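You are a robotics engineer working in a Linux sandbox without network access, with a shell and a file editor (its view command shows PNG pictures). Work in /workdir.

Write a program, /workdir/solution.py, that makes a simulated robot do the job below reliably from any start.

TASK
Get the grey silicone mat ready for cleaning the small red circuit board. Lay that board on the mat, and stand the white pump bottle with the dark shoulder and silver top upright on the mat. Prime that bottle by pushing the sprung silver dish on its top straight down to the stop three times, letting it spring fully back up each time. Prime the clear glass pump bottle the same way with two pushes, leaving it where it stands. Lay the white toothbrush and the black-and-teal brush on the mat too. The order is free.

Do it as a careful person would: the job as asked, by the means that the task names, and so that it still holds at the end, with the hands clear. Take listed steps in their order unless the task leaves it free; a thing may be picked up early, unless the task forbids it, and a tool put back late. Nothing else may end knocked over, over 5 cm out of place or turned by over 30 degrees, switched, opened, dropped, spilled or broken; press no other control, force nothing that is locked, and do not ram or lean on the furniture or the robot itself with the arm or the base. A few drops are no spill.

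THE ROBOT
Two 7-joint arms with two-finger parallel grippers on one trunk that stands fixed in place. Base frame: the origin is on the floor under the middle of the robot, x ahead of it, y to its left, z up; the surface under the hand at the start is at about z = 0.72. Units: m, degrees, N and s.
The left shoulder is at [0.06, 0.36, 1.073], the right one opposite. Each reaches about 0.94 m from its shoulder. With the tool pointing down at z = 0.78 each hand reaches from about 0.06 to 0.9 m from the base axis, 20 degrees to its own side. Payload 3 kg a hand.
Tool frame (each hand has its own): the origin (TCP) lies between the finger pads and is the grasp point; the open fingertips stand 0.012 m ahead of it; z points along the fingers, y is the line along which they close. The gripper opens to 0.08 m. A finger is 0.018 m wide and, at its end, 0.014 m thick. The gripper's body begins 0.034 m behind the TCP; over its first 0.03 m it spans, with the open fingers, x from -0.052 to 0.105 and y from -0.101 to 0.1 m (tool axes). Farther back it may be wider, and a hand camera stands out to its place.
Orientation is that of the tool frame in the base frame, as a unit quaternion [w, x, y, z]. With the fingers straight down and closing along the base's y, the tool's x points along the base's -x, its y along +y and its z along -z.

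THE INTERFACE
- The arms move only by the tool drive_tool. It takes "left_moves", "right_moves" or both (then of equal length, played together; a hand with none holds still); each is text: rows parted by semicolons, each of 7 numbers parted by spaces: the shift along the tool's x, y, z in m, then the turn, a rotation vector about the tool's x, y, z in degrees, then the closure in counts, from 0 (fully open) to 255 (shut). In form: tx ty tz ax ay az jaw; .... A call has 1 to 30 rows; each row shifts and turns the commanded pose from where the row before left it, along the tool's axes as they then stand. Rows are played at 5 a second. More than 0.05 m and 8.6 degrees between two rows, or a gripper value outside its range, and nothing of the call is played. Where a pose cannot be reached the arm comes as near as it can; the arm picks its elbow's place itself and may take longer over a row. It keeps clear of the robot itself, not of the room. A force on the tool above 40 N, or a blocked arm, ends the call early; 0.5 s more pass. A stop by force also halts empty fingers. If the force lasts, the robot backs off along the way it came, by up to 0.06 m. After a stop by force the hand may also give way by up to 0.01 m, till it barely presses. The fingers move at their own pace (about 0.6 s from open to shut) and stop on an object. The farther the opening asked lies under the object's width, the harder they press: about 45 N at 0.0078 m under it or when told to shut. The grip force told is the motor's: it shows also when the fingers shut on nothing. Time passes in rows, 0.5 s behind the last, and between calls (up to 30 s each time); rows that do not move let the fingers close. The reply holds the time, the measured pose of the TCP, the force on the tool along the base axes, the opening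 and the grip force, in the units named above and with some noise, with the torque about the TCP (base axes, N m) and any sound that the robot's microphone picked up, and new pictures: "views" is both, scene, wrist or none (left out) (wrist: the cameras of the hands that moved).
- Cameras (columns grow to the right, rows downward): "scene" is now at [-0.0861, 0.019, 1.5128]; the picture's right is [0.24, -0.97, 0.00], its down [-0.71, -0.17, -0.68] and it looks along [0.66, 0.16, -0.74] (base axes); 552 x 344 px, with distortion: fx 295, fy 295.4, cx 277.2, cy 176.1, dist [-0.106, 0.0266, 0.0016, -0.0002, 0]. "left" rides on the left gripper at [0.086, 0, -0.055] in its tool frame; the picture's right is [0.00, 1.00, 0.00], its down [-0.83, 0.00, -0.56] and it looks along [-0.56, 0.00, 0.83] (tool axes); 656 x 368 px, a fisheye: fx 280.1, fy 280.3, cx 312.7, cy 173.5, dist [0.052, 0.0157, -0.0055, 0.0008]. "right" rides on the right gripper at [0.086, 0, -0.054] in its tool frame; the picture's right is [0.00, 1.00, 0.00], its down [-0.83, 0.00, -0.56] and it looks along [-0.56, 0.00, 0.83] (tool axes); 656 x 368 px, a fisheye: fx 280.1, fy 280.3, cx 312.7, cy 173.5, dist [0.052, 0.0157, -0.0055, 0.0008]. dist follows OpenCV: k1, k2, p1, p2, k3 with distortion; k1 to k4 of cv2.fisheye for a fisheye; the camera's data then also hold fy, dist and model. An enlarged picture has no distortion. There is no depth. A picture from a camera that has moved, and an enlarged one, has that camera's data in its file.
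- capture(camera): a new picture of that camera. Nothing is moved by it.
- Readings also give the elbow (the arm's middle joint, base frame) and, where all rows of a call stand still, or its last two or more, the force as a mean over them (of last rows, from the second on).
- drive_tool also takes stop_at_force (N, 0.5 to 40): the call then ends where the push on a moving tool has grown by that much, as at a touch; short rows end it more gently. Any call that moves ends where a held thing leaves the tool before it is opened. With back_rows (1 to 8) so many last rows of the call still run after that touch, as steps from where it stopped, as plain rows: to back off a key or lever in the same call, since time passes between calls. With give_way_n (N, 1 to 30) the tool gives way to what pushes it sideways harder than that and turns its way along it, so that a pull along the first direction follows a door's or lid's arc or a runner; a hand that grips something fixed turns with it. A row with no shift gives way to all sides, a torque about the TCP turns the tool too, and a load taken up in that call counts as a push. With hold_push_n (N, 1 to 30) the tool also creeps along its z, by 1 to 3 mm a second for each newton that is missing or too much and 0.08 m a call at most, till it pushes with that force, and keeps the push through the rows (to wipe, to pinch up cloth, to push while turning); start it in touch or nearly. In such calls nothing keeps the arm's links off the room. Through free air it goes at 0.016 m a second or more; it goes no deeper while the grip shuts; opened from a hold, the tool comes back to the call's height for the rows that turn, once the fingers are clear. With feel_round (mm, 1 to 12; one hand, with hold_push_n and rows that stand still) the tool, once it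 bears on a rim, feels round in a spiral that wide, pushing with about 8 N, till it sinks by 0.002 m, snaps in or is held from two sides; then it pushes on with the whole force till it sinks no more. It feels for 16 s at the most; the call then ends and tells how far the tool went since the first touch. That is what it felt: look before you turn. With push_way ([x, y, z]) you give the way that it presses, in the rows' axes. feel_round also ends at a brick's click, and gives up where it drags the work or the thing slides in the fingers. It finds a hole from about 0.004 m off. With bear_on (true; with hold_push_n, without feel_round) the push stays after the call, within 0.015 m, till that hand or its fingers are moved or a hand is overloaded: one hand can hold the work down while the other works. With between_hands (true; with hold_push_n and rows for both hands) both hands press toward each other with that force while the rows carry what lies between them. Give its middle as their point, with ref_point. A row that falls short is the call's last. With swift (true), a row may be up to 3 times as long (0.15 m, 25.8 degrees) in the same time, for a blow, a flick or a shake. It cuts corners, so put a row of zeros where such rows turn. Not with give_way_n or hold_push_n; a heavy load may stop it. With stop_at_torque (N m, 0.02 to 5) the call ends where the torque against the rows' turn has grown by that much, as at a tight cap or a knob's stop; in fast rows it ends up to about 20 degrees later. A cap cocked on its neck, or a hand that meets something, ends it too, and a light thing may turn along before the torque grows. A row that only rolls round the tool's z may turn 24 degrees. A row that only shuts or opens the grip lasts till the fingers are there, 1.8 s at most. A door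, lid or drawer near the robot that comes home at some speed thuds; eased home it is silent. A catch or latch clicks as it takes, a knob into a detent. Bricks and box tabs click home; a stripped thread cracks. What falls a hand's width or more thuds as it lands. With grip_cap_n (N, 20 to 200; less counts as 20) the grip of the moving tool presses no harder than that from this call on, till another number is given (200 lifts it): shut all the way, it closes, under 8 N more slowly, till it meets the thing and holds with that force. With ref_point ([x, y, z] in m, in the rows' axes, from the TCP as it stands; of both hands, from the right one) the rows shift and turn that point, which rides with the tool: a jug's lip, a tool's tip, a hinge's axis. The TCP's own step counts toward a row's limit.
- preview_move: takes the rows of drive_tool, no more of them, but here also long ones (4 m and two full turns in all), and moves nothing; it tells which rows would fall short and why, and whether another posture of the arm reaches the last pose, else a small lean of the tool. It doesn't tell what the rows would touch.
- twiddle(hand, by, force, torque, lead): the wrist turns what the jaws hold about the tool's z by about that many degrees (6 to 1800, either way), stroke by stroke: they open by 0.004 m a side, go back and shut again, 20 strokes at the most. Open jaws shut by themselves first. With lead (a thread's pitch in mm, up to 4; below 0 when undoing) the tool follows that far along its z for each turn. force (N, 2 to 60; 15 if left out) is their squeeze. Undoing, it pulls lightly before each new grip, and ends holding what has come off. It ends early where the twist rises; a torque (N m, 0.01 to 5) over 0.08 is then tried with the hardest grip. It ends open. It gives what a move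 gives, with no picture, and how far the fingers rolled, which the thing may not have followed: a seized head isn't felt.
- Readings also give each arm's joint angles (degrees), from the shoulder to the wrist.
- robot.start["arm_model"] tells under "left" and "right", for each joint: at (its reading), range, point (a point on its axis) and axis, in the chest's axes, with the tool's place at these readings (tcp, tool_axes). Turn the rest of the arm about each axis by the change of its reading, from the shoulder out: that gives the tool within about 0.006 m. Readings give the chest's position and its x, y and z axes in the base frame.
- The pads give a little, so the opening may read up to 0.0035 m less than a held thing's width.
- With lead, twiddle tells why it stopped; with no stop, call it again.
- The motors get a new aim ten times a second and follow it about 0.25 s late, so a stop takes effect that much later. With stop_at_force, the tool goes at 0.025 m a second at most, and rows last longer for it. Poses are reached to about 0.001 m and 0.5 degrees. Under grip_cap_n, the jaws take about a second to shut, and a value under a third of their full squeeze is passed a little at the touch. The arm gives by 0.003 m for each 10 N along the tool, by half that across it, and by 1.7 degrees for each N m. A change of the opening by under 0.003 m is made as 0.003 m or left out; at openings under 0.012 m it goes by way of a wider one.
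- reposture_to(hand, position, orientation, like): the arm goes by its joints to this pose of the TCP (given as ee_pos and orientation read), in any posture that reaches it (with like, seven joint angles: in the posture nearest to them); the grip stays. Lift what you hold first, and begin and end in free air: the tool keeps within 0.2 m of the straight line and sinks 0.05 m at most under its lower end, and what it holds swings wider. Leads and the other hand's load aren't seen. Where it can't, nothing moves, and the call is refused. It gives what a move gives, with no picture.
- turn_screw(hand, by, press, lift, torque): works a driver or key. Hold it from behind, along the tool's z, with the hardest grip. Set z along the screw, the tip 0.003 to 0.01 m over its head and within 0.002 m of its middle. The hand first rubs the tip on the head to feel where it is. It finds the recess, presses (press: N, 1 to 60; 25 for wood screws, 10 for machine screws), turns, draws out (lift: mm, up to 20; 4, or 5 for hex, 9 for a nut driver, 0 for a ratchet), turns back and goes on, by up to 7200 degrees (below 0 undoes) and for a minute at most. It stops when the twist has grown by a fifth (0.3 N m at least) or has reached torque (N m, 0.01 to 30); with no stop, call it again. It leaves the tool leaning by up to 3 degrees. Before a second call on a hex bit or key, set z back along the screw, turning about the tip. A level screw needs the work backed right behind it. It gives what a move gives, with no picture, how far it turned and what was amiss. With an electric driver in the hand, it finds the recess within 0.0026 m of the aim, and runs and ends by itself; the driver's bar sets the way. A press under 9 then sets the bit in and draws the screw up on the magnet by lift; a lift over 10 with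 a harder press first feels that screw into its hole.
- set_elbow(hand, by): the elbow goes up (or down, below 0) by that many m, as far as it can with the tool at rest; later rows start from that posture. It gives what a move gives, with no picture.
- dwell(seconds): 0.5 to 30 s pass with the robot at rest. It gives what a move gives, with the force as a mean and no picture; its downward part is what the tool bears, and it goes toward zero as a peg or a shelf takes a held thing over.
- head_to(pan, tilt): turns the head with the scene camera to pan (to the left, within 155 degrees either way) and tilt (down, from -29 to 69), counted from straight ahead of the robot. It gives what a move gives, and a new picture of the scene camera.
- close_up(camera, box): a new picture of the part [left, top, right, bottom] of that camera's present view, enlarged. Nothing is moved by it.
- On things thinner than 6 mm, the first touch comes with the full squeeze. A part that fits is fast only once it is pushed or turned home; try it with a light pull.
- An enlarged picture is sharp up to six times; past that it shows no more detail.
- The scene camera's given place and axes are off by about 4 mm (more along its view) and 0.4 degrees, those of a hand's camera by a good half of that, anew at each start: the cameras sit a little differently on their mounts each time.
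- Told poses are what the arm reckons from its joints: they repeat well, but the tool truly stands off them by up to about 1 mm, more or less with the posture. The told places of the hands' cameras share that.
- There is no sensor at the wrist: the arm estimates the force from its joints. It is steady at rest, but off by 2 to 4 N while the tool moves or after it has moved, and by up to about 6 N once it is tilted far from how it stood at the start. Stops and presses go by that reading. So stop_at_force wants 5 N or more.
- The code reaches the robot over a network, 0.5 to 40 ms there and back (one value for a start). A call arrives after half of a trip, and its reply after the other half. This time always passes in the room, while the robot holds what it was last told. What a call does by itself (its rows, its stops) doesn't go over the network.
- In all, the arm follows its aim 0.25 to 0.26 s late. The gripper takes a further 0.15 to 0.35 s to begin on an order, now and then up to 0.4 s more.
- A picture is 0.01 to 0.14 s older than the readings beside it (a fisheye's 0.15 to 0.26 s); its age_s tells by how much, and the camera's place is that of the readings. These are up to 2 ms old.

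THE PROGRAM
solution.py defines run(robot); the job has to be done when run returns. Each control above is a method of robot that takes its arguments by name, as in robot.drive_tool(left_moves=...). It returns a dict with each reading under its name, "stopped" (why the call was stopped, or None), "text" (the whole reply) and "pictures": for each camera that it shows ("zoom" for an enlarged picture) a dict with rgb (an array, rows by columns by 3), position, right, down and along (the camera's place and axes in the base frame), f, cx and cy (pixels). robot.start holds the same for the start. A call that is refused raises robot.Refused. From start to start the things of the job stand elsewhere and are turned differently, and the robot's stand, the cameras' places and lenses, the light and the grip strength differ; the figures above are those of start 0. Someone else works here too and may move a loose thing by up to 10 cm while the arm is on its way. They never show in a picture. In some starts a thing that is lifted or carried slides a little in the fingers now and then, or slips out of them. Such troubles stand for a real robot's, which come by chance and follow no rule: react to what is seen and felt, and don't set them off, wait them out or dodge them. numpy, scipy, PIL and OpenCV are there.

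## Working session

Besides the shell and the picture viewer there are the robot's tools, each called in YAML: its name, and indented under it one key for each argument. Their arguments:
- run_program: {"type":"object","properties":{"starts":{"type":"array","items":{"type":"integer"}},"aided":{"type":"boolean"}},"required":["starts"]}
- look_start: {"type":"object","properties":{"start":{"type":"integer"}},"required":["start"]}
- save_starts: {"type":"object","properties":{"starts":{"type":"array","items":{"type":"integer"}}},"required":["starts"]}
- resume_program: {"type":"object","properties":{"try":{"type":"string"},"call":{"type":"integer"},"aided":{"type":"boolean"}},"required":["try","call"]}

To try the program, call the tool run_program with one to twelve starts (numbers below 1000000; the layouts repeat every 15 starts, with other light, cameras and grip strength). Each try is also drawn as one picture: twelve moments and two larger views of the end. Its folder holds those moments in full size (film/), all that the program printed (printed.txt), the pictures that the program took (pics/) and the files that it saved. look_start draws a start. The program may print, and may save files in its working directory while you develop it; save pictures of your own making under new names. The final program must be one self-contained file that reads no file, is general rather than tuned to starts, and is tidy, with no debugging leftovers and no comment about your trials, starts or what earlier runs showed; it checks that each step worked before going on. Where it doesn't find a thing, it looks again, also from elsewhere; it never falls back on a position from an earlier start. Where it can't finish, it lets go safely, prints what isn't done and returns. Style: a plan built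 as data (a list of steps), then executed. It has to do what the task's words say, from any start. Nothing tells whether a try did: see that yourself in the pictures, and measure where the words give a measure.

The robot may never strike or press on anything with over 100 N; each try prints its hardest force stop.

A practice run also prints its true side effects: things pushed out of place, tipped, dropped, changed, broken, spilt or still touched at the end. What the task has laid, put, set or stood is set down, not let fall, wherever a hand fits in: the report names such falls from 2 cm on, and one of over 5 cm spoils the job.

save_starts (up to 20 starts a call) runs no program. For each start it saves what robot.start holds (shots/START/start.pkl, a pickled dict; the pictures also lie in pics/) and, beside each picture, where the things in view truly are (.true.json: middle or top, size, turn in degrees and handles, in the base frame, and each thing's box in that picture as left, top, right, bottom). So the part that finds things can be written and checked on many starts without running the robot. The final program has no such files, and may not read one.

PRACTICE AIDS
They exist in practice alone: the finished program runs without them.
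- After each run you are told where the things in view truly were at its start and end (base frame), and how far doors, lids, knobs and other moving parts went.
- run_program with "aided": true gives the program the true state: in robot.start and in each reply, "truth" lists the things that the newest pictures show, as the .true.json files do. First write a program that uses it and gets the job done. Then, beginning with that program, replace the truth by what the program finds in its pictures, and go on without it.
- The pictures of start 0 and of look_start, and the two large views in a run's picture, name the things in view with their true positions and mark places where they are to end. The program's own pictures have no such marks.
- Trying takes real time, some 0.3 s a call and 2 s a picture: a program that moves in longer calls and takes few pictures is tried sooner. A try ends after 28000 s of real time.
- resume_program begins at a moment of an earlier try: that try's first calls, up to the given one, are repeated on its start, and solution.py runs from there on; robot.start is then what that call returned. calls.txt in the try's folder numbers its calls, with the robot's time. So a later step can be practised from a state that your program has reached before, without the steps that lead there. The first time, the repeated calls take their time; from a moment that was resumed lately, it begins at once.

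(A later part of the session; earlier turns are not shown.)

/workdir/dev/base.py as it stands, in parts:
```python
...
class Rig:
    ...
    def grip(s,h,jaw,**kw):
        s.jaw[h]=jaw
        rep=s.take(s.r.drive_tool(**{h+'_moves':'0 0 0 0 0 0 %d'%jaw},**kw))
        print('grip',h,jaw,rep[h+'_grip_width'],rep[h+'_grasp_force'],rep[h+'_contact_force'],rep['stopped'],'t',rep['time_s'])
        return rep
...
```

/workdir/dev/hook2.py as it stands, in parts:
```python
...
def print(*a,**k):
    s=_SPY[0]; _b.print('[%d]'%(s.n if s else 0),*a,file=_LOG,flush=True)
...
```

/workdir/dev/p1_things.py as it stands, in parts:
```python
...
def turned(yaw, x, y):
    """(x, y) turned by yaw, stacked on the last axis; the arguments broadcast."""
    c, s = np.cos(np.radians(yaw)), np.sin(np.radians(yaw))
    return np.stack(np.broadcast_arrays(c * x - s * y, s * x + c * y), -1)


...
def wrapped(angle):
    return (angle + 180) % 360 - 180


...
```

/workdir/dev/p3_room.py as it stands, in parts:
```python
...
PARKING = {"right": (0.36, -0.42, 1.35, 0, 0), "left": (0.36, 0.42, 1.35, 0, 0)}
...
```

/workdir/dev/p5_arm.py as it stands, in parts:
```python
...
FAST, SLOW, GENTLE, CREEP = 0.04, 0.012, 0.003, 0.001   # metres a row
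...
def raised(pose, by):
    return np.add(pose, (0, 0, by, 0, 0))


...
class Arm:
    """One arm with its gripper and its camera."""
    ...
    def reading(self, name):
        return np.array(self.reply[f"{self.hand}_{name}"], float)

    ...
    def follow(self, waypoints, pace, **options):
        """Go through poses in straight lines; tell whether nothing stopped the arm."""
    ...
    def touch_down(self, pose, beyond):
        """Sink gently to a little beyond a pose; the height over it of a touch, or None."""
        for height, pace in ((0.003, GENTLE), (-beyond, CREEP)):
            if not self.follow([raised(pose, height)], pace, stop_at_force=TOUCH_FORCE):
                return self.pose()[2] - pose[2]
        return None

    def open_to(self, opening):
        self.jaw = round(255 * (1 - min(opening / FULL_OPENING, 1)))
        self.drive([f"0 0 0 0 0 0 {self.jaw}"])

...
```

```bash
cd /workdir; ls runs | tail -20; cat dev/hook2.py; cat dev/brief.sh; cat runs/012_start47/printed.txt | head -60; echo ------; cat runs/012_start50/printed.txt | head -70
```

```text
009_start40
009_start41
010_start30
010_start31
010_start32
010_start33
010_start34
010_start35
010_start36
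010_start37
010_start38
010_start39
010_start42
010_start43
011_start45
011_start46
011_start47
011_start48
012_start47
012_start50


# ---- development only ----
import json as _json, builtins as _b, time as _time
np.set_printoptions(suppress=True)
_LOG=open('log.txt','w'); _SPY=[None]
def print(*a,**k):
    s=_SPY[0]; _b.print('[%d]'%(s.n if s else 0),*a,file=_LOG,flush=True)
_NAMES={BOARD:'charger board',TOOTHBRUSH:'cleaning toothbrush',BRUSH:'detail brush',WHITE_BOTTLE:'alcohol pump bottle',GLASS_BOTTLE:'glass dispenser dish'}
class _Spy:
    def __init__(s, robot):
        s._r=robot; s.start=robot.start; s.Refused=robot.Refused; s.n=0; s.log=[]; s.truth={}; s.tag=''; s.calls=open('spy.txt','w')
        s._see(robot.start)
    def _see(s, rep):
        for t in rep.get('truth',[]) or []:
            old=s.truth.get(t['name'])
            if old and t['name'] in list(_NAMES.values())+['solder wire tube'] and np.linalg.norm(np.subtract(old['centre'],t['centre']))>0.004:
                print('      TRUTH',t['name'],old['centre'],old.get('yaw'),'->',t['centre'],t.get('yaw'),t.get('tilt'))
            s.truth[t['name']]=t
        for cam,p in (rep.get('pictures') or {}).items():
            s.log.append({'n':s.n,'cam':cam,'key':[float(p['f']),float(p['cx'])]+[float(v) for v in p['position']],'tag':s.tag,'seen':[t['name'] for t in rep.get('truth',[])],'things':{n:{k:t.get(k) for k in('centre','yaw','tilt','now')} for n,t in s.truth.items()}})
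            _json.dump(s.log,open('truthlog.json','w'))
    def __getattr__(s, name):
        f=getattr(s._r,name)
        def call(**kw):
            s.n+=1
            try: rep=f(**kw)
            except s.Refused as e:
                print('      REFUSED',name,e); raise
            s._see(rep)
            h='left' if 'left_moves' in kw else 'right'
            if name=='drive_tool':
                s.calls.write('%d %s rows=%d %s t=%s pos=%s F=%s w=%s J=%s\n'%(s.n,h,kw[h+'_moves'].count(';')+1,kw.get('stop_at_force',''),rep['time_s'],rep[h+'_ee_pos'],rep[h+'_contact_force'],rep[h+'_grip_width'],rep[h+'_joint angles'])); s.calls.flush()
                if rep['stopped'] and 'as much as was asked' not in rep['stopped']: print('      STOPPED',rep['stopped'],rep[h+'_ee_pos'],rep[h+'_grip_width'])
                if 'sound' in rep['text'] or 'heard' in rep['text']: print('      SOUND',[l for l in rep['text'].split('\n') if 'sound' in l or 'heard' in l])
            if name=='preview_move' and 'every row' not in rep['text']: print('      PREVIEW',rep['text'][:400])
            return rep
        return call
_locate=locate; _best=[0]
_mf,_mb=match_flat,match_bottle
def _watch(f):
    def g(thing,pictures,mat,area,*a):
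        r=f(thing,pictures,mat,area,*a)
        if area.cell==0.001 and r: _best[0]=max(_best[0],max(e[0] for e in r))
        return r
    return g
match_flat,match_bottle=_watch(_mf),_watch(_mb)
def locate(thing,pictures,mat,area,taken,strictness=1):
    _best[0]=0; place=_locate(thing,pictures,mat,area,taken,strictness); t=_SPY[0].truth.get(_NAMES[thing]); e=''
    if t and place is not None: e='err %s %s'%(np.round((place[:2]-t['centre'][:2])*1000),round(wrapped(place[2]-t['yaw'])) if isinstance(thing,Flat) else '')
    print('      loc',thing.name.split()[-1] if isinstance(thing,Flat) else thing.name.split()[0],len(pictures),area.shape[0],'%.2f'%_best[0],None if place is None else np.round(place,3),e)
    return place
_plan=Planner.plan
def _p(self,pl):
    t=_time.time(); r=_plan(self,pl); print('  PLAN %.0fs mat'%(_time.time()-t),np.round(self.mat,3))
    for s in r: print('     ',s,getattr(s,'grip',None) or (s.yaw,s.tilt),np.round(getattr(s,'goal',s.place),3))
    return r
Planner.plan=_p
_run=run
def run(robot):
    _SPY[0]=_Spy(robot); t=_time.time(); _run(_SPY[0]); print('real %.0fs'%(_time.time()-t))
#!/bin/sh
# usage: brief.sh RUNPREFIX
for d in /workdir/runs/$1_start*; do echo "=== $d"; grep -v "loc \|TRUTH\|  put the\|  push the\|  touch \|  width \|  down \|Now:\|real \| push " $d/log.txt | cut -c1-150 | grep -v "PLAN 0s"; echo "   pushes:" $(grep "  push [-0-9]" $d/log.txt | awk '{print $3"/"$4"/"substr($6,1,1)}'); echo "   down:" $(grep "  down " $d/log.txt | awk '{printf "%.1f ", $3*1000}'); done
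------
```

```bash
cd /workdir; grep -n -B12 -A6 "didn't close" runs/012_start47/log.txt | cut -c1-190; echo ------; grep -n -B12 -A6 "didn't close" runs/012_start50/log.txt | cut -c1-190; echo -----;  grep -n -B12 -A6 "didn't close" runs/011_start47/log.txt | cut -c1-190
```

```text
61-[83]     down 0.00010000000000010001
62-[90]       loc board 3 21 0.80 [  0.471  -0.077 164.   ] err [-0. -2.] -2
63-[90]       loc toothbrush 3 21 0.80 [ 0.429 -0.261 90.   ] err [-1. -7.] 0
64-[90]       loc brush 3 21 0.54 [   0.564   -0.278 -147.   ] err [ 0. -1.] 3
65-[90]       loc white 3 21 0.80 [ 0.489 -0.252  0.   ] err [-0. -4.] 
66-[90]       loc glass 3 21 0.60 [ 0.737 -0.236  0.   ] err [ 2. -1.] 
67-[90] Now: put the red circuit board at (0.56, -0.18) with the right hand.
68-[94]       loc board 1 31 0.71 [  0.471  -0.071 166.   ] err [0. 4.] 0
69-[99]     touch None
70-[100]       TRUTH charger board [0.471, -0.075, 0.728] 166.0 -> [0.464, -0.077, 0.728] -178.0 0
71-[100]     width 0.0244 0.05
72-[101]       TRUTH charger board [0.464, -0.077, 0.728] -178.0 -> [0.469, -0.061, 0.728] -177.0 0
73:[101] Planning anew: the fingers didn't close on the red circuit board.
74-[107]       loc board 3 21 0.82 [   0.467   -0.058 -178.   ] err [-2.  3.] -1
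75-[107]       loc board 3 335 0.82 [   0.467   -0.058 -178.   ] err [-2.  3.] -1
76-[107]       loc toothbrush 3 21 0.77 [ 0.425 -0.255 90.   ] err [-5. -1.] 0
77-[107]       loc brush 3 21 0.54 [   0.56    -0.274 -147.   ] err [-4.  3.] 3
78-[107]       loc white 3 21 0.84 [ 0.486 -0.247  0.   ] err [-3.  1.] 
79-[107]       loc glass 3 21 0.69 [ 0.73  -0.232  0.   ] err [-5.  3.] 
------
62-[84]     down 0.000300000000000078
63-[91]       loc board 3 21 0.79 [ 0.512 -0.083 96.   ] err [-2. -3.] 1
64-[91]       loc toothbrush 3 21 0.76 [   0.45   -0.3  -106.  ] err [-3. -5.] 0
65-[91]       loc brush 3 21 0.76 [  0.535  -0.21  150.   ] err [ 0. -1.] 0
66-[91]       loc white 3 21 0.81 [ 0.622 -0.186  0.   ] err [-2. -1.] 
67-[91]       loc glass 3 21 0.65 [ 0.732 -0.234  0.   ] err [-3. -0.] 
68-[91] Now: put the red circuit board at (0.53, -0.30) with the right hand.
69-[94]       loc board 1 31 0.77 [ 0.511 -0.081 96.   ] err [-3. -1.] 1
70-[99]     touch None
71-[100]       TRUTH charger board [0.514, -0.08, 0.728] 95.0 -> [0.511, -0.05, 0.728] 96.0 0
72-[100]     width 0.0081 0.07
73-[101]       TRUTH charger board [0.511, -0.05, 0.728] 96.0 -> [0.509, -0.035, 0.728] 95.0 0
74:[101] Planning anew: the fingers didn't close on the red circuit board.
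75-[107]       loc board 3 21 0.70 [ 0.508 -0.041 96.   ] err [-1. -6.] 1
76-[107]       loc board 3 335 0.85 [ 0.508 -0.037 96.   ] err [-1. -2.] 1
77-[107]       loc toothbrush 3 21 0.76 [   0.451   -0.299 -106.   ] err [-2. -4.] 0
78-[107]       loc brush 3 21 0.76 [  0.535  -0.209 150.   ] err [0. 0.] 0
79-[107]       loc white 3 21 0.81 [ 0.622 -0.185  0.   ] err [-2.  0.] 
80-[107]       loc glass 3 21 0.63 [ 0.733 -0.233  0.   ] err [-2.  1.] 
81-[107]   PLAN 1s mat [ 0.599 -0.474 -0.583]
82-[107]       put the red circuit board at (0.53, -0.29) with the right hand Grip(hand='right', along=0.012, turn=0, tilt=12, width=0.05, skew=0) [ 0.531 -0.294 29.417]
83-[107]       push the dish of the white pump bottle 3 time(s) with the right hand (16, 0) [ 0.622 -0.185  0.   ]
84-[107] Now: put the red circuit board at (0.53, -0.29) with the right hand.
85-[110]       loc board 1 31 0.83 [ 0.507 -0.038 94.   ] err [-2. -3.] -1
86-[114]       TRUTH charger board [0.509, -0.035, 0.728] 95.0 -> [0.506, 0.018, 0.728] 79.0 0
87-[115]     touch None
88-[116]       TRUTH charger board [0.506, 0.018, 0.728] 79.0 -> [0.505, 0.023, 0.728] 58.0 1
89-[116]     width 0.0 0.05
90:[117] Planning anew: the fingers didn't close on the red circuit board.
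91-[123]       loc board 3 21 0.35 None 
92-[123]       loc board 3 335 0.89 [ 0.5   0.02 51.  ] err [-2. -3.] 0
93-[123]       loc toothbrush 3 21 0.77 [   0.45   -0.3  -106.  ] err [-3. -5.] 0
94-[123]       loc brush 3 21 0.76 [  0.536  -0.212 150.   ] err [ 1. -3.] 0
95-[123]       loc white 3 21 0.80 [ 0.623 -0.188  0.   ] err [-1. -3.] 
96-[123]       loc glass 3 21 0.62 [ 0.733 -0.236  0.   ] err [-2. -2.] 
-----
58-[76]       loc brush 3 21 0.70 [   0.553   -0.278 -148.   ] err [-4. -1.] 2
59-[76]       loc white 3 21 0.76 [0.709 0.028 0.   ] err [-0. -0.] 
60-[76]       loc glass 3 21 0.61 [ 0.734 -0.236  0.   ] err [-1. -2.] 
61-[76]   PLAN 3s mat [ 0.593 -0.476 -0.417]
62-[76]       put the red circuit board at (0.52, -0.20) with the left hand Grip(hand='left', along=-0.021, turn=180, tilt=12, width=0.05, skew=0) [  0.515  -0.195 134.583]
63-[76]       put the white pump bottle at (0.62, -0.19) with the right hand Grip(hand='right', along=0.0, turn=30, tilt=30, width=0.046, skew=0) [ 0.615 -0.186 -0.417]
64-[76]       push the dish of the white pump bottle 3 time(s) with the right hand (16, 0) [ 0.615 -0.186 -0.417]
65-[76] Now: put the red circuit board at (0.52, -0.20) with the left hand.
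66-[79]       loc board 1 31 0.69 [  0.473  -0.077 166.   ] err [ 2. -2.] 0
67-[84]     touch None
68-[85]     width 0.0232 0.05
69-[86]       TRUTH charger board [0.471, -0.076, 0.728] 165.0 -> [0.475, -0.059, 0.728] 165.0 0
70:[86] Planning anew: the fingers didn't close on the red circuit board.
71-[92]       loc board 3 21 0.81 [  0.475  -0.062 164.   ] err [-0. -3.] -1
72-[92]       loc toothbrush 3 21 0.81 [ 0.427 -0.27  90.   ] err [-2. -8.] 0
73-[92]       loc brush 3 21 0.70 [   0.556   -0.279 -148.   ] err [-1. -2.] 2
74-[92]       loc white 3 21 0.76 [0.711 0.028 0.   ] err [ 2. -0.] 
75-[92]       loc glass 3 21 0.59 [ 0.737 -0.237  0.   ] err [ 2. -3.] 
76-[92]   PLAN 3s mat [ 0.596 -0.476 -0.417]
```

```bash
cd /workdir; grep -c "didn't close" runs/0{08,09,10}_start*/log.txt | grep -v ":0"; cat dev/force_hook.py
```

```text
runs/008_start16/log.txt:1
runs/008_start17/log.txt:1
runs/008_start23/log.txt:1
runs/009_start20/log.txt:1
runs/009_start26/log.txt:1
runs/010_start35/log.txt:1
runs/010_start38/log.txt:1
runs/010_start39/log.txt:1
def _grips(self, thing, place, relief, awkward):
    mode=int(round(self.mat[0]*20))   # 12: start 47, 13: start 46, 11: start 48, 14: start 45
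    is_round=isinstance(thing,Bottle)
    if thing is BOARD: tilts,skews={12:((12,),(0,)),13:((22,),(0,))}.get(mode,((0,),(0,)))
    elif is_round: tilts,skews={12:(30,),13:(22,)}.get(mode,(12,)),(0,)
    else: tilts,skews={12:((0,),(-32,32)),13:((30,),(0,)),11:((12,),(-18,18))}.get(mode,((22,),(-32,32)))
    for hand,tilt in product(SHOULDERS,tilts):
        options=[]
        for (along,turn,width,cost),more,skew in product(thing.holds,range(0,360,15 if is_round else 180),skews):
            grip=Grip(hand,along,turn+more,tilt,width,skew); held=grip.squared(place)[None]; pose=grip.poses(thing,held,self.mat)
            if mode in (13,14) and thing in (BRUSH,TOOTHBRUSH): cost=-cost if abs(along)<0.07 else 20
            cost+=(self.effort(hand,pose)+relief.crowding(from_tool(pose,hand_points(grip.opening)))+relief.standing(thing,held))[0]
            if cost<np.inf: options.append((cost,grip))
        yield from sorted(options,key=lambda o:o[0])[:2 if is_round else 4]
Planner.grips=_grips
```

```bash
cd /workdir; for r in 008_start16 008_start17 008_start23 009_start20 009_start26 010_start35 010_start38 010_start39; do echo == $r; grep -B6 "didn't close" runs/$r/log.txt | cut -c1-170; done; echo; grep -h " 9[7-9] \| 10[01] \|^9[7-9] \|^10[01] " runs/012_start47/spy.txt | cut -c1-170; grep -h "^9[7-9] \|^10[01] " runs/012_start50/spy.txt | cut -c1-170;  grep -h "^8[2-6] " runs/011_start47/spy.txt | cut -c1-170
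```

```text
== 008_start16
[43]       push the dish of the white pump bottle 3 time(s) with the left hand (-40, 0) [ 0.622 -0.136 -0.417]
[43] Now: put the red circuit board at (0.60, -0.24) with the right hand.
[46]       loc board 1 31 0.81 [  0.562  -0.019 -13.   ] err [-1. -2.] 1
[50]       TRUTH charger board [0.563, -0.017, 0.728] -14.0 -> [0.561, 0.082, 0.728] -14.0 0
[50]     touch -0.0018000000000000238
[52]     width 0.0 0.05
[53] Planning anew: the fingers didn't close on the red circuit board.
== 008_start17
[86] Now: put the red circuit board at (0.56, -0.18) with the right hand.
[90]       loc board 1 31 0.74 [  0.47   -0.076 166.   ] err [-1. -1.] 0
[94]     touch 0.0011999999999999789
[96]       TRUTH charger board [0.471, -0.075, 0.728] 166.0 -> [0.472, -0.069, 0.729] 166.0 3
[96]     width 0.0363 0.05
[97]       TRUTH charger board [0.472, -0.069, 0.729] 166.0 -> [0.475, -0.057, 0.728] 167.0 0
[97] Planning anew: the fingers didn't close on the red circuit board.
== 008_start23
[29]       loc brush 1 31 0.87 [  0.58    0.402 165.   ] err [ 1. -1.] 0
[32]       TRUTH detail brush [0.579, 0.403, 0.727] 165.0 -> [0.527, 0.409, 0.727] 165.0 0
[33]       TRUTH detail brush [0.527, 0.409, 0.727] 165.0 -> [0.5, 0.413, 0.727] 165.0 0
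[33]       STOPPED stopped in row 24 (left hand): the force on the tool passed its limit at 40 N (the readings are from after the stop); the commanded pose is now the mea
[33]     touch -0.0017000000000000348
[35]     width 0.0 0.012
[36] Planning anew: the fingers didn't close on the black-and-teal brush.
== 009_start20
[92] Now: put the red circuit board at (0.51, -0.20) with the left hand.
[97]       loc board 1 31 0.74 [ 0.515 -0.084 96.   ] err [ 1. -4.] 1
[102]     touch 0.0012999999999999678
[104]       TRUTH charger board [0.514, -0.08, 0.728] 95.0 -> [0.512, -0.053, 0.728] 96.0 0
[104]     width 0.0082 0.07
[105]       TRUTH charger board [0.512, -0.053, 0.728] 96.0 -> [0.51, -0.035, 0.728] 95.0 0
[105] Planning anew: the fingers didn't close on the red circuit board.
== 009_start26
[46] Now: put the white toothbrush at (0.48, -0.26) with the left hand.
[50]       loc toothbrush 1 31 0.70 [  0.543   0.278 -88.   ] err [-2.  1.] 0
[53]       TRUTH cleaning toothbrush [0.545, 0.277, 0.727] -88.0 -> [0.541, 0.284, 0.727] -88.0 0
[54]       TRUTH cleaning toothbrush [0.541, 0.284, 0.727] -88.0 -> [0.501, 0.354, 0.727] -89.0 0
[55]     touch -0.0018000000000000238
[57]     width 0.0 0.01
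[58] Planning anew: the fingers didn't close on the white toothbrush.
== 010_start35
[152]       push the dish of the white pump bottle 3 time(s) with the right hand (8, 0) [ 0.611 -0.25   0.   ]
[152] Now: put the red circuit board at (0.50, -0.19) with the left hand.
[155]       loc board 1 31 0.74 [ 0.499 -0.116 98.   ] err [ 0. -3.] 0
[160]     touch None
[161]       STOPPED stopped in row 1 (left hand): the force on the tool passed its limit at 40 N (the readings are from after the stop); the commanded pose is now the mea
[161]     width 0.0556 0.05
[162] Planning anew: the fingers didn't close on the red circuit board.
== 010_start38
[76]       TRUTH charger board [0.638, 0.106, 0.728] 80.0 -> [0.672, 0.114, 0.728] 82.0 0
[77]       TRUTH charger board [0.672, 0.114, 0.728] 82.0 -> [0.714, 0.124, 0.728] 85.0 0
[78]       TRUTH charger board [0.714, 0.124, 0.728] 85.0 -> [0.712, 0.125, 0.733] 85.0 15
[78]     touch None
[79]       TRUTH charger board [0.712, 0.125, 0.733] 85.0 -> [0.713, 0.126, 0.728] 91.0 0
[79]     width 0.0 0.05
[80] Planning anew: the fingers didn't close on the red circuit board.
== 010_start39
[23] Now: put the black-and-teal brush at (0.29, -0.37) with the left hand.
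[28]       loc brush 1 31 0.87 [  0.275  -0.044 -80.   ] err [ 0. -2.] 0
[31]       TRUTH detail brush [0.275, -0.042, 0.727] -80.0 -> [0.278, 0.005, 0.727] -79.0 0
[32]       TRUTH detail brush [0.278, 0.005, 0.727] -79.0 -> [0.28, 0.05, 0.727] -78.0 0
[33]     touch None
[34]     width 0.0 0.012
[35] Planning anew: the fingers didn't close on the black-and-teal brush.

97 right rows=12  t=244.0 pos=[0.4922, -0.0755, 0.7988] F=[-0.1, -1.1, -1.6] w=0.0754 J=[-90.4, -37.9, 133.5, 133.7, 52.5, 19.9, 15.1]
98 right rows=20 6 t=248.6 pos=[0.4916, -0.0755, 0.7408] F=[0.3, 0.0, -0.9] w=0.0754 J=[-98.8, -44.6, 143.9, 129.2, 61.5, 15.3, 8.7]
99 right rows=3 6 t=249.7 pos=[0.4919, -0.0757, 0.7389] F=[-0.3, -0.8, -1.0] w=0.0754 J=[-98.4, -45.2, 143.6, 129.0, 61.1, 15.6, 9.3]
100 right rows=1  t=251.0 pos=[0.4918, -0.0762, 0.7398] F=[-0.9, -0.1, 1.1] w=0.0244 J=[-99.1, -44.6, 144.2, 129.3, 59.8, 15.0, 10.1]
101 right rows=1  t=252.3 pos=[0.4919, -0.0762, 0.7392] F=[-0.1, 0.1, 1.0] w=0.0758 J=[-99.4, -44.6, 144.5, 129.3, 60.2, 14.7, 9.7]
97 right rows=11  t=240.2 pos=[0.5115, -0.0815, 0.7977] F=[0.8, 1.2, 1.3] w=0.0796 J=[-88.7, -43.0, 129.3, 130.4, 68.3, 25.1, -18.6]
98 right rows=19 6 t=244.5 pos=[0.5118, -0.0807, 0.7426] F=[2.4, 0.7, -0.2] w=0.0796 J=[-95.2, -49.5, 137.5, 125.8, 78.5, 22.1, -25.6]
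99 right rows=5 6 t=246.0 pos=[0.5119, -0.0809, 0.7387] F=[1.9, 0.3, 2.3] w=0.0796 J=[-95.5, -49.9, 137.9, 125.5, 79.1, 21.9, -26.1]
100 right rows=1  t=247.6 pos=[0.5116, -0.0813, 0.7388] F=[1.4, -0.1, -0.4] w=0.0081 J=[-95.3, -50.0, 137.8, 125.6, 78.9, 22.0, -25.8]
101 right rows=1  t=248.9 pos=[0.5116, -0.0813, 0.7388] F=[1.8, -0.4, 0.8] w=0.0801 J=[-95.2, -50.0, 137.7, 125.6, 78.9, 22.0, -25.8]
82 left rows=12  t=205.8 pos=[0.4938, -0.0806, 0.7977] F=[-0.7, 0.1, 2.7] w=0.0763 J=[59.6, 34.9, -13.1, 118.5, 0.7, 17.5, 34.6]
83 left rows=19 6 t=210.1 pos=[0.4938, -0.0826, 0.7413] F=[0.9, 0.1, 1.3] w=0.0763 J=[57.6, 42.8, -10.8, 115.2, 2.0, 12.9, 34.5]
84 left rows=3 6 t=211.2 pos=[0.4937, -0.0816, 0.7393] F=[1.2, 0.2, 2.2] w=0.0763 J=[57.5, 43.1, -10.7, 115.2, 2.0, 12.6, 34.5]
85 left rows=1  t=212.7 pos=[0.4929, -0.082, 0.7396] F=[-0.3, -0.4, 2.2] w=0.0232 J=[58.0, 43.0, -11.1, 115.5, 1.9, 12.2, 34.8]
86 left rows=1  t=214.0 pos=[0.4928, -0.0812, 0.7395] F=[0.4, -0.5, 2.3] w=0.076 J=[57.9, 43.0, -11.1, 115.6, 1.9, 12.1, 34.8]
```

```bash
cd /workdir; python3 - <<'E'
import re,glob
for d in sorted(glob.glob('runs/0[01][0-9]_start*')):
    try: L=open(d+'/log.txt').read().split('\n'); S={int(l.split()[0]):l for l in open(d+'/spy.txt')}
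    except Exception as e: continue
    cur=None; grip=None
    for l in L:
        if 'put the red circuit board' in l and 'Grip' in l: grip=re.search(r'Grip\(.*?\)',l).group(0)
        if 'Now:' in l: cur=l
        m=re.match(r'\[(\d+)\]\s+width (\S+) (\S+)',l)
        if m and cur and 'board' in cur:
            s=S.get(int(m.group(1)),'')
            print(d[5:],m.group(2),m.group(3),re.search(r'pos=\[.*?\]',s).group(0) if s else '',re.search(r'F=\[.*?\]',s).group(0) if s else '',grip[5:70])
E
```

```text
007_start0 0.0488 0.05 pos=[0.6234, 0.0852, 0.7344] F=[0.1, 1.0, 0.1] hand='right', along=0.012, turn=0, tilt=0, width=0.05)
008_start16 0.0486 0.05 pos=[0.558, 0.0101, 0.7342] F=[-1.7, -2.2, 0.2] hand='right', along=0.0, turn=0, tilt=0, width=0.05)
008_start16 0.0 0.05 pos=[0.5619, -0.0191, 0.7341] F=[0.2, -0.5, -0.1] hand='right', along=0.0, turn=0, tilt=0, width=0.05)
008_start16 0.0486 0.05 pos=[0.5606, 0.0797, 0.7345] F=[0.7, -0.6, 0.7] hand='right', along=0.0, turn=0, tilt=0, width=0.05)
008_start17 0.0363 0.05 pos=[0.491, -0.0811, 0.7381] F=[-1.3, -2.2, 2.0] hand='right', along=-0.021, turn=180, tilt=0, width=0.05)
008_start17 0.0486 0.05 pos=[0.4774, -0.0573, 0.7343] F=[1.3, 0.1, 0.2] hand='left', along=0.0, turn=180, tilt=0, width=0.05)
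008_start18 0.0488 0.05 pos=[0.3776, 0.0263, 0.7346] F=[1.2, -0.3, -0.5] hand='left', along=0.0, turn=0, tilt=0, width=0.05)
008_start19 0.0488 0.05 pos=[0.5908, 0.0456, 0.7345] F=[0.6, 1.3, 0.1] hand='right', along=-0.012, turn=180, tilt=0, width=0.05)
008_start21 0.049 0.05 pos=[0.5808, 0.2199, 0.7338] F=[-0.5, 0.7, -2.8] hand='left', along=0.0, turn=180, tilt=0, width=0.05)
008_start23 0.0488 0.05 pos=[0.6393, 0.1046, 0.7347] F=[-0.8, -1.3, -0.3] hand='right', along=0.0, turn=0, tilt=0, width=0.05)
008_start23 0.0488 0.05 pos=[0.6405, 0.1057, 0.7346] F=[-0.1, -1.7, -0.8] hand='right', along=0.0, turn=0, tilt=0, width=0.05)
008_start24 0.0488 0.05 pos=[0.3837, 0.0285, 0.7342] F=[1.0, -2.5, -0.2] hand='left', along=0.0, turn=180, tilt=0, width=0.05)
008_start27 0.0493 0.05 pos=[0.2788, -0.1098, 0.7345] F=[-0.2, -1.2, -2.1] hand='left', along=0.0, turn=0, tilt=0, width=0.05)
009_start20 0.0082 0.07 pos=[0.5156, -0.0833, 0.738] F=[-1.0, -1.8, 0.8] hand='left', along=0.0, turn=270, tilt=0, width=0.07)
009_start20 0.0488 0.05 pos=[0.5092, -0.0255, 0.7344] F=[-0.6, -1.8, -1.1] hand='left', along=0.012, turn=180, tilt=0, width=0.05)
009_start22 0.0489 0.05 pos=[0.4948, -0.0048, 0.7351] F=[-0.1, -0.1, 0.1] hand='right', along=0.0, turn=0, tilt=0, width=0.05)
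009_start25 0.0488 0.05 pos=[0.5747, 0.0912, 0.7337] F=[-0.6, 0.0, 0.6] hand='right', along=0.0, turn=0, tilt=0, width=0.05)
009_start26 0.049 0.05 pos=[0.5249, 0.0338, 0.7345] F=[-1.8, -1.7, -0.6] hand='right', along=0.0, turn=180, tilt=0, width=0.05)
009_start28 0.0488 0.05 pos=[0.6772, 0.0744, 0.7345] F=[-0.8, 0.5, -1.4] hand='left', along=0.0, turn=180, tilt=0, width=0.05)
009_start29 0.0489 0.05 pos=[0.545, 0.0362, 0.734] F=[0.7, -0.3, -0.9] hand='right', along=0.0, turn=0, tilt=0, width=0.05)
009_start40 0.049 0.05 pos=[0.576, 0.0931, 0.7344] F=[-1.2, 0.1, -0.8] hand='right', along=0.0, turn=0, tilt=0, width=0.05)
009_start41 0.0486 0.05 pos=[0.5252, 0.0334, 0.7343] F=[1.1, -0.9, 0.6] hand='right', along=0.0, turn=180, tilt=0, width=0.05)
010_start30 0.0488 0.05 pos=[0.6224, 0.083, 0.7338] F=[-0.7, -0.2, -1.4] hand='right', along=0.012, turn=0, tilt=0, width=0.05)
010_start31 0.0487 0.05 pos=[0.5557, 0.0113, 0.7335] F=[0.5, -1.0, 0.2] hand='right', along=0.0, turn=0, tilt=0, width=0.05)
010_start32 0.0488 0.05 pos=[0.4927, -0.0789, 0.7351] F=[0.7, -0.1, 6.7] hand='right', along=-0.021, turn=180, tilt=0, width=0.05)
010_start33 0.049 0.05 pos=[0.3747, 0.0228, 0.7336] F=[-0.6, 1.0, 0.8] hand='left', along=0.0, turn=0, tilt=0, width=0.05)
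010_start34 0.0486 0.05 pos=[0.5816, 0.0468, 0.7341] F=[-0.2, -1.0, -0.1] hand='right', along=0.0, turn=180, tilt=0, width=0.05)
010_start35 0.0693 0.07 pos=[0.5172, -0.0779, 0.7348] F=[1.2, -0.7, 3.5] hand='right', along=0.0, turn=270, tilt=0, width=0.07)
010_start35 0.0693 0.07 pos=[0.504, -0.0637, 0.7336] F=[0.7, -0.2, 1.6] hand='right', along=0.0, turn=270, tilt=0, width=0.07)
010_start35 0.0693 0.07 pos=[0.5068, -0.0615, 0.7336] F=[-0.8, 0.1, 1.3] hand='right', along=0.0, turn=270, tilt=0, width=0.07)
010_start35 0.0556 0.05 pos=[0.5022, -0.1373, 0.7355] F=[1.5, 0.5, 1.4] hand='left', along=-0.021, turn=180, tilt=0, width=0.05)
010_start35 0.049 0.05 pos=[0.5018, -0.1278, 0.7354] F=[0.5, -1.7, 4.1] hand='right', along=-0.021, turn=0, tilt=0, width=0.05)
010_start36 0.0487 0.05 pos=[0.5823, 0.2193, 0.7341] F=[0.6, -0.3, 0.0] hand='left', along=0.0, turn=180, tilt=0, width=0.05)
010_start37 0.0489 0.05 pos=[0.4919, -0.003, 0.7342] F=[0.2, 0.2, -0.6] hand='right', along=0.0, turn=0, tilt=0, width=0.05)
010_start38 0.0 0.05 pos=[0.6349, 0.1073, 0.7326] F=[0.0, 0.2, -0.1] hand='right', along=0.0, turn=0, tilt=0, width=0.05)
010_start38 0.0488 0.05 pos=[0.7133, 0.1232, 0.7342] F=[-0.5, 0.3, 0.6] hand='left', along=0.0, turn=180, tilt=0, width=0.05)
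010_start39 0.049 0.05 pos=[0.3773, 0.0312, 0.734] F=[0.0, -0.3, 0.0] hand='right', along=0.0, turn=0, tilt=0, width=0.05)
010_start42 0.049 0.05 pos=[0.2786, -0.1053, 0.7337] F=[-0.9, -0.2, 0.8] hand='left', along=0.0, turn=0, tilt=0, width=0.05)
010_start43 0.049 0.05 pos=[0.6798, 0.0771, 0.7343] F=[0.8, -0.7, 1.0] hand='left', along=0.0, turn=180, tilt=0, width=0.05)
011_start45 0.0488 0.05 pos=[0.6235, 0.0935, 0.7347] F=[0.1, -1.9, -1.7] hand='right', along=0.021, turn=0, tilt=0, width=0.05, skew=0)
011_start46 0.049 0.05 pos=[0.5557, 0.0096, 0.7373] F=[1.8, 1.2, -0.1] hand='left', along=0.0, turn=0, tilt=22, width=0.05, skew=0)
011_start47 0.0232 0.05 pos=[0.4929, -0.082, 0.7396] F=[-0.3, -0.4, 2.2] hand='left', along=-0.021, turn=180, tilt=12, width=0.05, skew=0)
011_start47 0.049 0.05 pos=[0.477, -0.0558, 0.7358] F=[0.2, 0.2, -2.1] hand='right', along=0.0, turn=180, tilt=12, width=0.05, skew=0)
011_start48 0.0491 0.05 pos=[0.3759, 0.0223, 0.7339] F=[0.0, 1.7, -0.4] hand='left', along=0.0, turn=0, tilt=0, width=0.05, skew=0)
012_start47 0.0244 0.05 pos=[0.4918, -0.0762, 0.7398] F=[-0.9, -0.1, 1.1] hand='right', along=-0.021, turn=180, tilt=12, width=0.05, skew=0
012_start47 0.049 0.05 pos=[0.4682, -0.0603, 0.7355] F=[0.5, -1.2, -1.3] hand='right', along=0.0, turn=180, tilt=12, width=0.05, skew=0)
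012_start50 0.0081 0.07 pos=[0.5116, -0.0813, 0.7388] F=[1.4, -0.1, -0.4] hand='right', along=0.0, turn=270, tilt=12, width=0.07, skew=0)
012_start50 0.0 0.05 pos=[0.507, -0.026, 0.7363] F=[1.5, 0.3, 2.3] hand='right', along=0.012, turn=0, tilt=12, width=0.05, skew=0)
012_start50 0.0488 0.05 pos=[0.4984, 0.02, 0.7364] F=[1.5, 1.4, -0.2] hand='right', along=0.0, turn=0, tilt=12, width=0.05, skew=0)
```

```bash
cd /workdir; sed -n '/Now: put the red/,$p' runs/010_start35/log.txt | grep -v "loc \(white\|glass\|brush\|tooth\)" | cut -c1-200 | head -90; grep "^15[5-9] \|^16[0-2] " runs/010_start35/spy.txt | cut -c1-120
```

```text
[90] Now: put the red circuit board at (0.49, -0.21) with the right hand.
[93]       loc board 1 31 0.75 [ 0.517 -0.079 96.   ] err [3. 1.] 1
[98]     touch None
[99]     width 0.0693 0.07
[100]       TRUTH charger board [0.514, -0.079, 0.728] 95.0 -> [0.501, -0.063, 0.728] 91.0 0
[100]       STOPPED stopped in row 8 (right hand): the held thing left the tool; the commanded pose is now the measured one [0.5166, -0.0796, 0.7764] 0.0592
[102] Planning anew: the red circuit board has slipped out of the fingers.
[107]       loc board 3 21 0.80 [ 0.504 -0.064 91.   ] err [ 3. -1.] 0
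[107]   PLAN 1s mat [ 0.601 -0.474 -0.633]
[107]       put the red circuit board at (0.49, -0.20) with the right hand Grip(hand='right', along=0.0, turn=270, tilt=0, width=0.07) [ 0.494 -0.203 89.367]
[107]       push the dish of the white pump bottle 3 time(s) with the right hand (8, 0) [ 0.61  -0.249  0.   ]
[107] Now: put the red circuit board at (0.49, -0.20) with the right hand.
[110]       loc board 1 31 0.74 [ 0.504 -0.063 93.   ] err [3. 0.] 2
[115]     touch None
[116]     width 0.0693 0.07
[117]       STOPPED stopped in row 3 (right hand): the held thing left the tool; the commanded pose is now the measured one [0.5027, -0.0632, 0.7497] 0.0595
[119] Planning anew: the red circuit board has slipped out of the fingers.
[124]       loc board 3 21 0.81 [ 0.506 -0.062 96.   ] err [3. 1.] 0
[124]   PLAN 1s mat [ 0.605 -0.471 -0.3  ]
[124]       put the red circuit board at (0.50, -0.20) with the right hand Grip(hand='right', along=0.0, turn=270, tilt=0, width=0.07) [ 0.496 -0.201 89.7  ]
[124]       push the dish of the white pump bottle 3 time(s) with the right hand (8, 0) [ 0.612 -0.247  0.   ]
[124] Now: put the red circuit board at (0.50, -0.20) with the right hand.
[127]       loc board 1 31 0.75 [ 0.506 -0.062 97.   ] err [3. 1.] 1
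[132]     touch None
[133]     width 0.0693 0.07
[134]       TRUTH charger board [0.503, -0.062, 0.728] 96.0 -> [0.502, -0.062, 0.746] 96.0 0
[135]       TRUTH charger board [0.502, -0.062, 0.746] 96.0 -> [0.499, -0.113, 0.729] 98.0 3
[135]       STOPPED stopped in row 9 (right hand): the held thing left the tool; the commanded pose is now the measured one [0.5008, -0.1318, 0.7529] 0.0175
[137] Planning anew: the red circuit board has slipped out of the fingers.
[142]       loc board 3 21 0.61 [  0.5    -0.098 -81.   ] err [ 1. 15.] -179
[142]   PLAN 1s mat [ 0.604 -0.47  -0.383]
[142]       put the red circuit board at (0.50, -0.18) with the left hand Grip(hand='left', along=-0.012, turn=0, tilt=0, width=0.05) [  0.496  -0.179 269.617]
[142]       push the dish of the white pump bottle 3 time(s) with the right hand (8, 0) [ 0.612 -0.246  0.   ]
[142] Now: put the red circuit board at (0.50, -0.18) with the left hand.
[147]       loc board 1 31 0.74 [ 0.498 -0.116 98.   ] err [-1. -3.] 0
[147] Planning anew: the red circuit board has been moved.
[152]       loc board 3 21 0.79 [ 0.501 -0.115 99.   ] err [ 2. -2.] 1
[152]   PLAN 1s mat [ 0.605 -0.473 -0.133]
[152]       put the red circuit board at (0.50, -0.19) with the left hand Grip(hand='left', along=-0.021, turn=180, tilt=0, width=0.05) [  0.496  -0.193 134.867]
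[152]       push the dish of the white pump bottle 3 time(s) with the right hand (8, 0) [ 0.611 -0.25   0.   ]
[152] Now: put the red circuit board at (0.50, -0.19) with the left hand.
[155]       loc board 1 31 0.74 [ 0.499 -0.116 98.   ] err [ 0. -3.] 0
[160]     touch None
[161]       STOPPED stopped in row 1 (left hand): the force on the tool passed its limit at 40 N (the readings are from after the stop); the commanded pose is now the measured one [0.5022, -0.1373, 0.
[161]     width 0.0556 0.05
[162] Planning anew: the fingers didn't close on the red circuit board.
[168]       loc board 3 21 0.79 [ 0.502 -0.114 98.   ] err [ 3. -1.] 0
[168]   PLAN 1s mat [ 0.605 -0.473 -0.3  ]
[168]       put the red circuit board at (0.50, -0.19) with the right hand Grip(hand='right', along=-0.021, turn=0, tilt=0, width=0.05) [ 0.497 -0.192 29.7  ]
[168]       push the dish of the white pump bottle 3 time(s) with the right hand (8, 0) [ 0.611 -0.248  0.   ]
[168] Now: put the red circuit board at (0.50, -0.19) with the right hand.
[172]       loc board 1 31 0.80 [ 0.499 -0.108 98.   ] err [-0.  5.] 0
[177]     touch None
[178]     width 0.049 0.05
[179]       TRUTH charger board [0.5, -0.114, 0.73] 97.0 -> [0.499, -0.115, 0.77] 97.0 3
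[180]       TRUTH charger board [0.499, -0.115, 0.77] 97.0 -> [0.493, -0.195, 0.747] 29.0 3
[181]       TRUTH charger board [0.493, -0.195, 0.747] 29.0 -> [0.491, -0.196, 0.734] 29.0 3
[182]     down -0.0010000000000000009
[189]       loc board 3 21 0.76 [ 0.493 -0.195 31.   ] err [2. 1.] 2
[189] Now: push the dish of the white pump bottle 3 time(s) with the right hand.
[196]     push 18.0 5.6 0.007 True
[204]     push 16.4 5.7 0.007 True
[212]     push 15.4 5.9 0.007 True
[219]       loc board 3 21 0.76 [ 0.492 -0.195 31.   ] err [1. 1.] 2
[219]   PLAN 0s mat [ 0.604 -0.47  -0.467]
[220] The mat is ready.
[220] real 431s
157 left rows=1  t=361.5 pos=[0.4966, -0.0959, 0.9303] F=[0.8, 0.5, 0.2] w=0.0759 J=[47.5, 23.4, -1.5, 108.2, 1.2, 48.4,
158 left rows=10  t=364.1 pos=[0.5021, -0.1368, 0.7948] F=[0.7, 0.0, 0.0] w=0.0759 J=[49.3, 42.3, -1.0, 99.2, 1.1, 38.5,
159 left rows=20 6 t=368.6 pos=[0.502, -0.137, 0.7362] F=[0.6, 0.7, 1.4] w=0.0759 J=[48.9, 49.5, -0.6, 96.5, 0.7, 34.0, 
160 left rows=3 6 t=369.7 pos=[0.5021, -0.1368, 0.7353] F=[0.9, 0.9, 3.8] w=0.0759 J=[48.9, 49.6, -0.5, 96.4, 0.6, 33.9,
161 left rows=1  t=370.7 pos=[0.5022, -0.1373, 0.7355] F=[1.5, 0.5, 1.4] w=0.0556 J=[49.0, 49.7, -0.7, 96.3, 0.5, 34.0, 
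162 left rows=1  t=371.6 pos=[0.5022, -0.1373, 0.7354] F=[1.5, 0.5, 1.3] w=0.0756 J=[49.0, 49.7, -0.7, 96.3, 0.5, 34.0, 
```

```bash
cd /workdir/dev; cat > exp_plate.py <<'E'


def run(robot):
    np.set_printoptions(suppress=True, precision=4)
    arms = {h: Arm(robot, h) for h in PARKING}
    arms['left'].follow([np.array(PARKING['left'], float)], FAST)
    arm = arms['right']
    def truth(rep):
        for t in rep.get('truth', []):
            if t['name'] == 'charger board': return t
    t = truth(robot.start); print(t)
    def pose(z, back=0.0):
        yaw = wrapped(2 * t['yaw']) / 2
        return np.array([*(np.array(t['centre'][:2]) - turned(yaw, back, 0)), z, yaw, 0])
    arm.follow([pose(0.93)], FAST)
    arm.follow([pose(0.79)], FAST / 2)
    first = True
    for z in (0.7345, 0.735, 0.7355, 0.736, 0.7365, 0.737, 0.7375, 0.738, 0.739):
        t = truth(robot.capture(camera='right')) or t
        arm.open_to(0.076)
        arm.follow([pose(0.76)], SLOW)
        arm.touch_down(pose(z), 0)
        if first:
            first = False
            robot.capture(camera='right')
            robot.close_up(camera='right', box=[200, 130, 430, 300])
        arm.open_to(0)
        p = arm.pose(); w = arm.reading('grip_width')
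        arm.follow([raised(p, 0.012)], GENTLE)
        t2 = truth(robot.capture(camera='right'))
        print(z, p[2], w, arm.reading('grip_width'), t2 and (t2['centre'], t2['yaw'], t2['tilt']))
        arm.follow([p], GENTLE)
        arm.open_to(0.076)
        arm.follow([pose(0.79)], SLOW)
E
cat p1_things.py p2_vision.py p3_room.py p4_plan.py p5_arm.py exp_plate.py > ../solution.py
```

```text
(no output)
```

run_program:
  starts: [1]
  aided: true

```text
start 1: the program ran to its end; ended at 121 s after 104 calls; force stops 0; side effects: none; picture: runs/013_start1/film.png
truly, at the start (base frame, m): charger board middle [0.559, 0.011, 0.728], turned -8.0 degrees; silicone work mat middle [0.651, -0.426, 0.722], turned -90.0 degrees; alcohol pump bottle middle [0.748, 0.104, 0.766], turned -127.0 degrees; pump bottle dish middle [0.748, 0.104, 0.835], slid to -0.0 (shut 0.0, open 0.006); glass dispenser dish middle [0.785, -0.185, 0.841], slid to -0.0 (shut 0.0, open 0.006); cleaning toothbrush middle [0.638, 0.123, 0.727], turned 85.0 degrees; detail brush middle [0.629, 0.284, 0.727], turned 147.0 degrees; video microscope middle [0.521, -0.534, 1.011], slid to -0.0 (shut -0.02, open 0.02); zoom ring middle [0.513, -0.529, 0.943], turned to 0.0 degrees (shut 0.0, open 120.0); ring light lead middle [0.59, -0.494, 0.902]; focus knob middle [0.638, -0.511, 0.993], turned to -0.3 degrees (shut -180.0, open 180.0); microscope head arm middle [0.673, -0.486, 0.951], turned to -0.0 degrees (shut -35.0, open 35.0); camera power lead middle [0.559, -0.577, 1.089]; ring light knob middle [0.483, -0.559, 0.867], turned to 180.0 degrees (shut 0.0, open 270.0); microscope boom link middle [0.775, -0.437, 0.95], turned to -0.0 degrees (shut -18.0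, open 4.0); solder wire middle [0.65, -0.237, 0.725]
truly, at the end (base frame, m): charger board middle [0.564, 0.037, 0.728], turned -10.0 degrees; silicone work mat middle [0.651, -0.426, 0.722], turned -90.0 degrees; alcohol pump bottle middle [0.748, 0.104, 0.766], turned -127.0 degrees; pump bottle dish middle [0.748, 0.104, 0.835], slid to -0.0 (shut 0.0, open 0.006); glass dispenser dish middle [0.785, -0.185, 0.841], slid to -0.0 (shut 0.0, open 0.006); cleaning toothbrush middle [0.638, 0.123, 0.727], turned 85.0 degrees; detail brush middle [0.629, 0.284, 0.727], turned 147.0 degrees; solder wire tube middle [0.671, -0.048, 0.733], turned 52.0 degrees; pump bottle pump cap middle [0.748, 0.104, 0.811], turned -127.0 degrees; solder wire middle [0.65, -0.237, 0.725]; glass dispenser pump cap middle [0.785, -0.185, 0.817], turned -110.0 degrees; glass alcohol dispenser middle [0.785, -0.185, 0.771], turned -110.0 degrees; elbow lock knob middle [0.887, -0.164, 0.782], turned to 0.0 degrees (shut 0.0, open 180.0); microscope elbow middle [0.915, -0.15, 0.822], turned to 0.0 degrees (shut -40.0, open 6.0); microscope boom middle [0.861, -0.272, 0.92], turned to 0.0 degrees (shut -4.0, open 18.0); hot air power switch middle [0.976, 0.173, 0.745], turned to -12.0 degrees (shut -12.0, open 12.0)
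truly, parts that move: pump bottle dish slides from 0 (shut) to 6 (open) mm: -0 at the start, -0 to -0 on the way, -0 at the end; glass dispenser dish slides from 0 (shut) to 6 (open) mm: -0 at the start, -0 to -0 on the way, -0 at the end; video microscope slides from -20 (shut) to 20 (open) mm: -0 at the start, -0 to -0 on the way, -0 at the end; zoom ring turns from 0 (shut) to 120 (open) degrees: 0 at the start, 0 to 0 on the way, 0 at the end; focus knob turns from -180 (shut) to 180 (open) degrees: -0.3 at the start, -0.3 to -0.3 on the way, -0.3 at the end; microscope head arm turns from -35 (shut) to 35 (open) degrees: -0 at the start, -0 to -0 on the way, -0 at the end; ring light knob turns from 0 (shut) to 270 (open) degrees: 180 at the start, 180 to 180 on the way, 180 at the end; microscope boom link turns from -18 (shut) to 4 (open) degrees: -0 at the start, -0 to -0 on the way, -0 at the end
{'name': 'charger board', 'centre': [0.559, 0.011, 0.728], 'size': [0.07, 0.05, 0.016], 'yaw': -8.0, 'tilt': 0, 'foot_top_z': [0.72, 0.735]}
0.7345 0.7348 0.0488 0.0488 ([0.56, 0.011, 0.739], -8.0, 0)
0.735 0.7355 0.0488 0.0488 ([0.559, 0.011, 0.74], -8.0, 1)
0.7355 0.7355 0.0488 0.0488 ([0.559, 0.009, 0.74], -8.0, 0)
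0.736 0.7356 0.0488 0.0488 ([0.557, 0.01, 0.74], -8.0, 1)
0.7365 0.7362 0.0488 0.0161 ([0.56, 0.024, 0.728], -8.0, 0)
0.737 0.7363 0.0488 0.0442 ([0.56, 0.023, 0.74], -9.0, 4)
0.7375 0.7372 0.0442 0.0442 ([0.558, 0.005, 0.741], -10.0, 3)
0.738 0.7381 0.007 0.007 ([0.562, 0.021, 0.74], -10.0, 0)
0.739 0.7399 0.0068 0.0068 ([0.565, 0.037, 0.739], -10.0, 0)
```

```bash
cd /workdir; ls runs/013_start1/pics | head -12
```

```text
000_left.json
000_left.png
000_right.json
000_right.png
000_scene.json
000_scene.png
005_right.json
005_right.png
011_right.json
011_right.png
012_zoom.json
012_zoom.png
```

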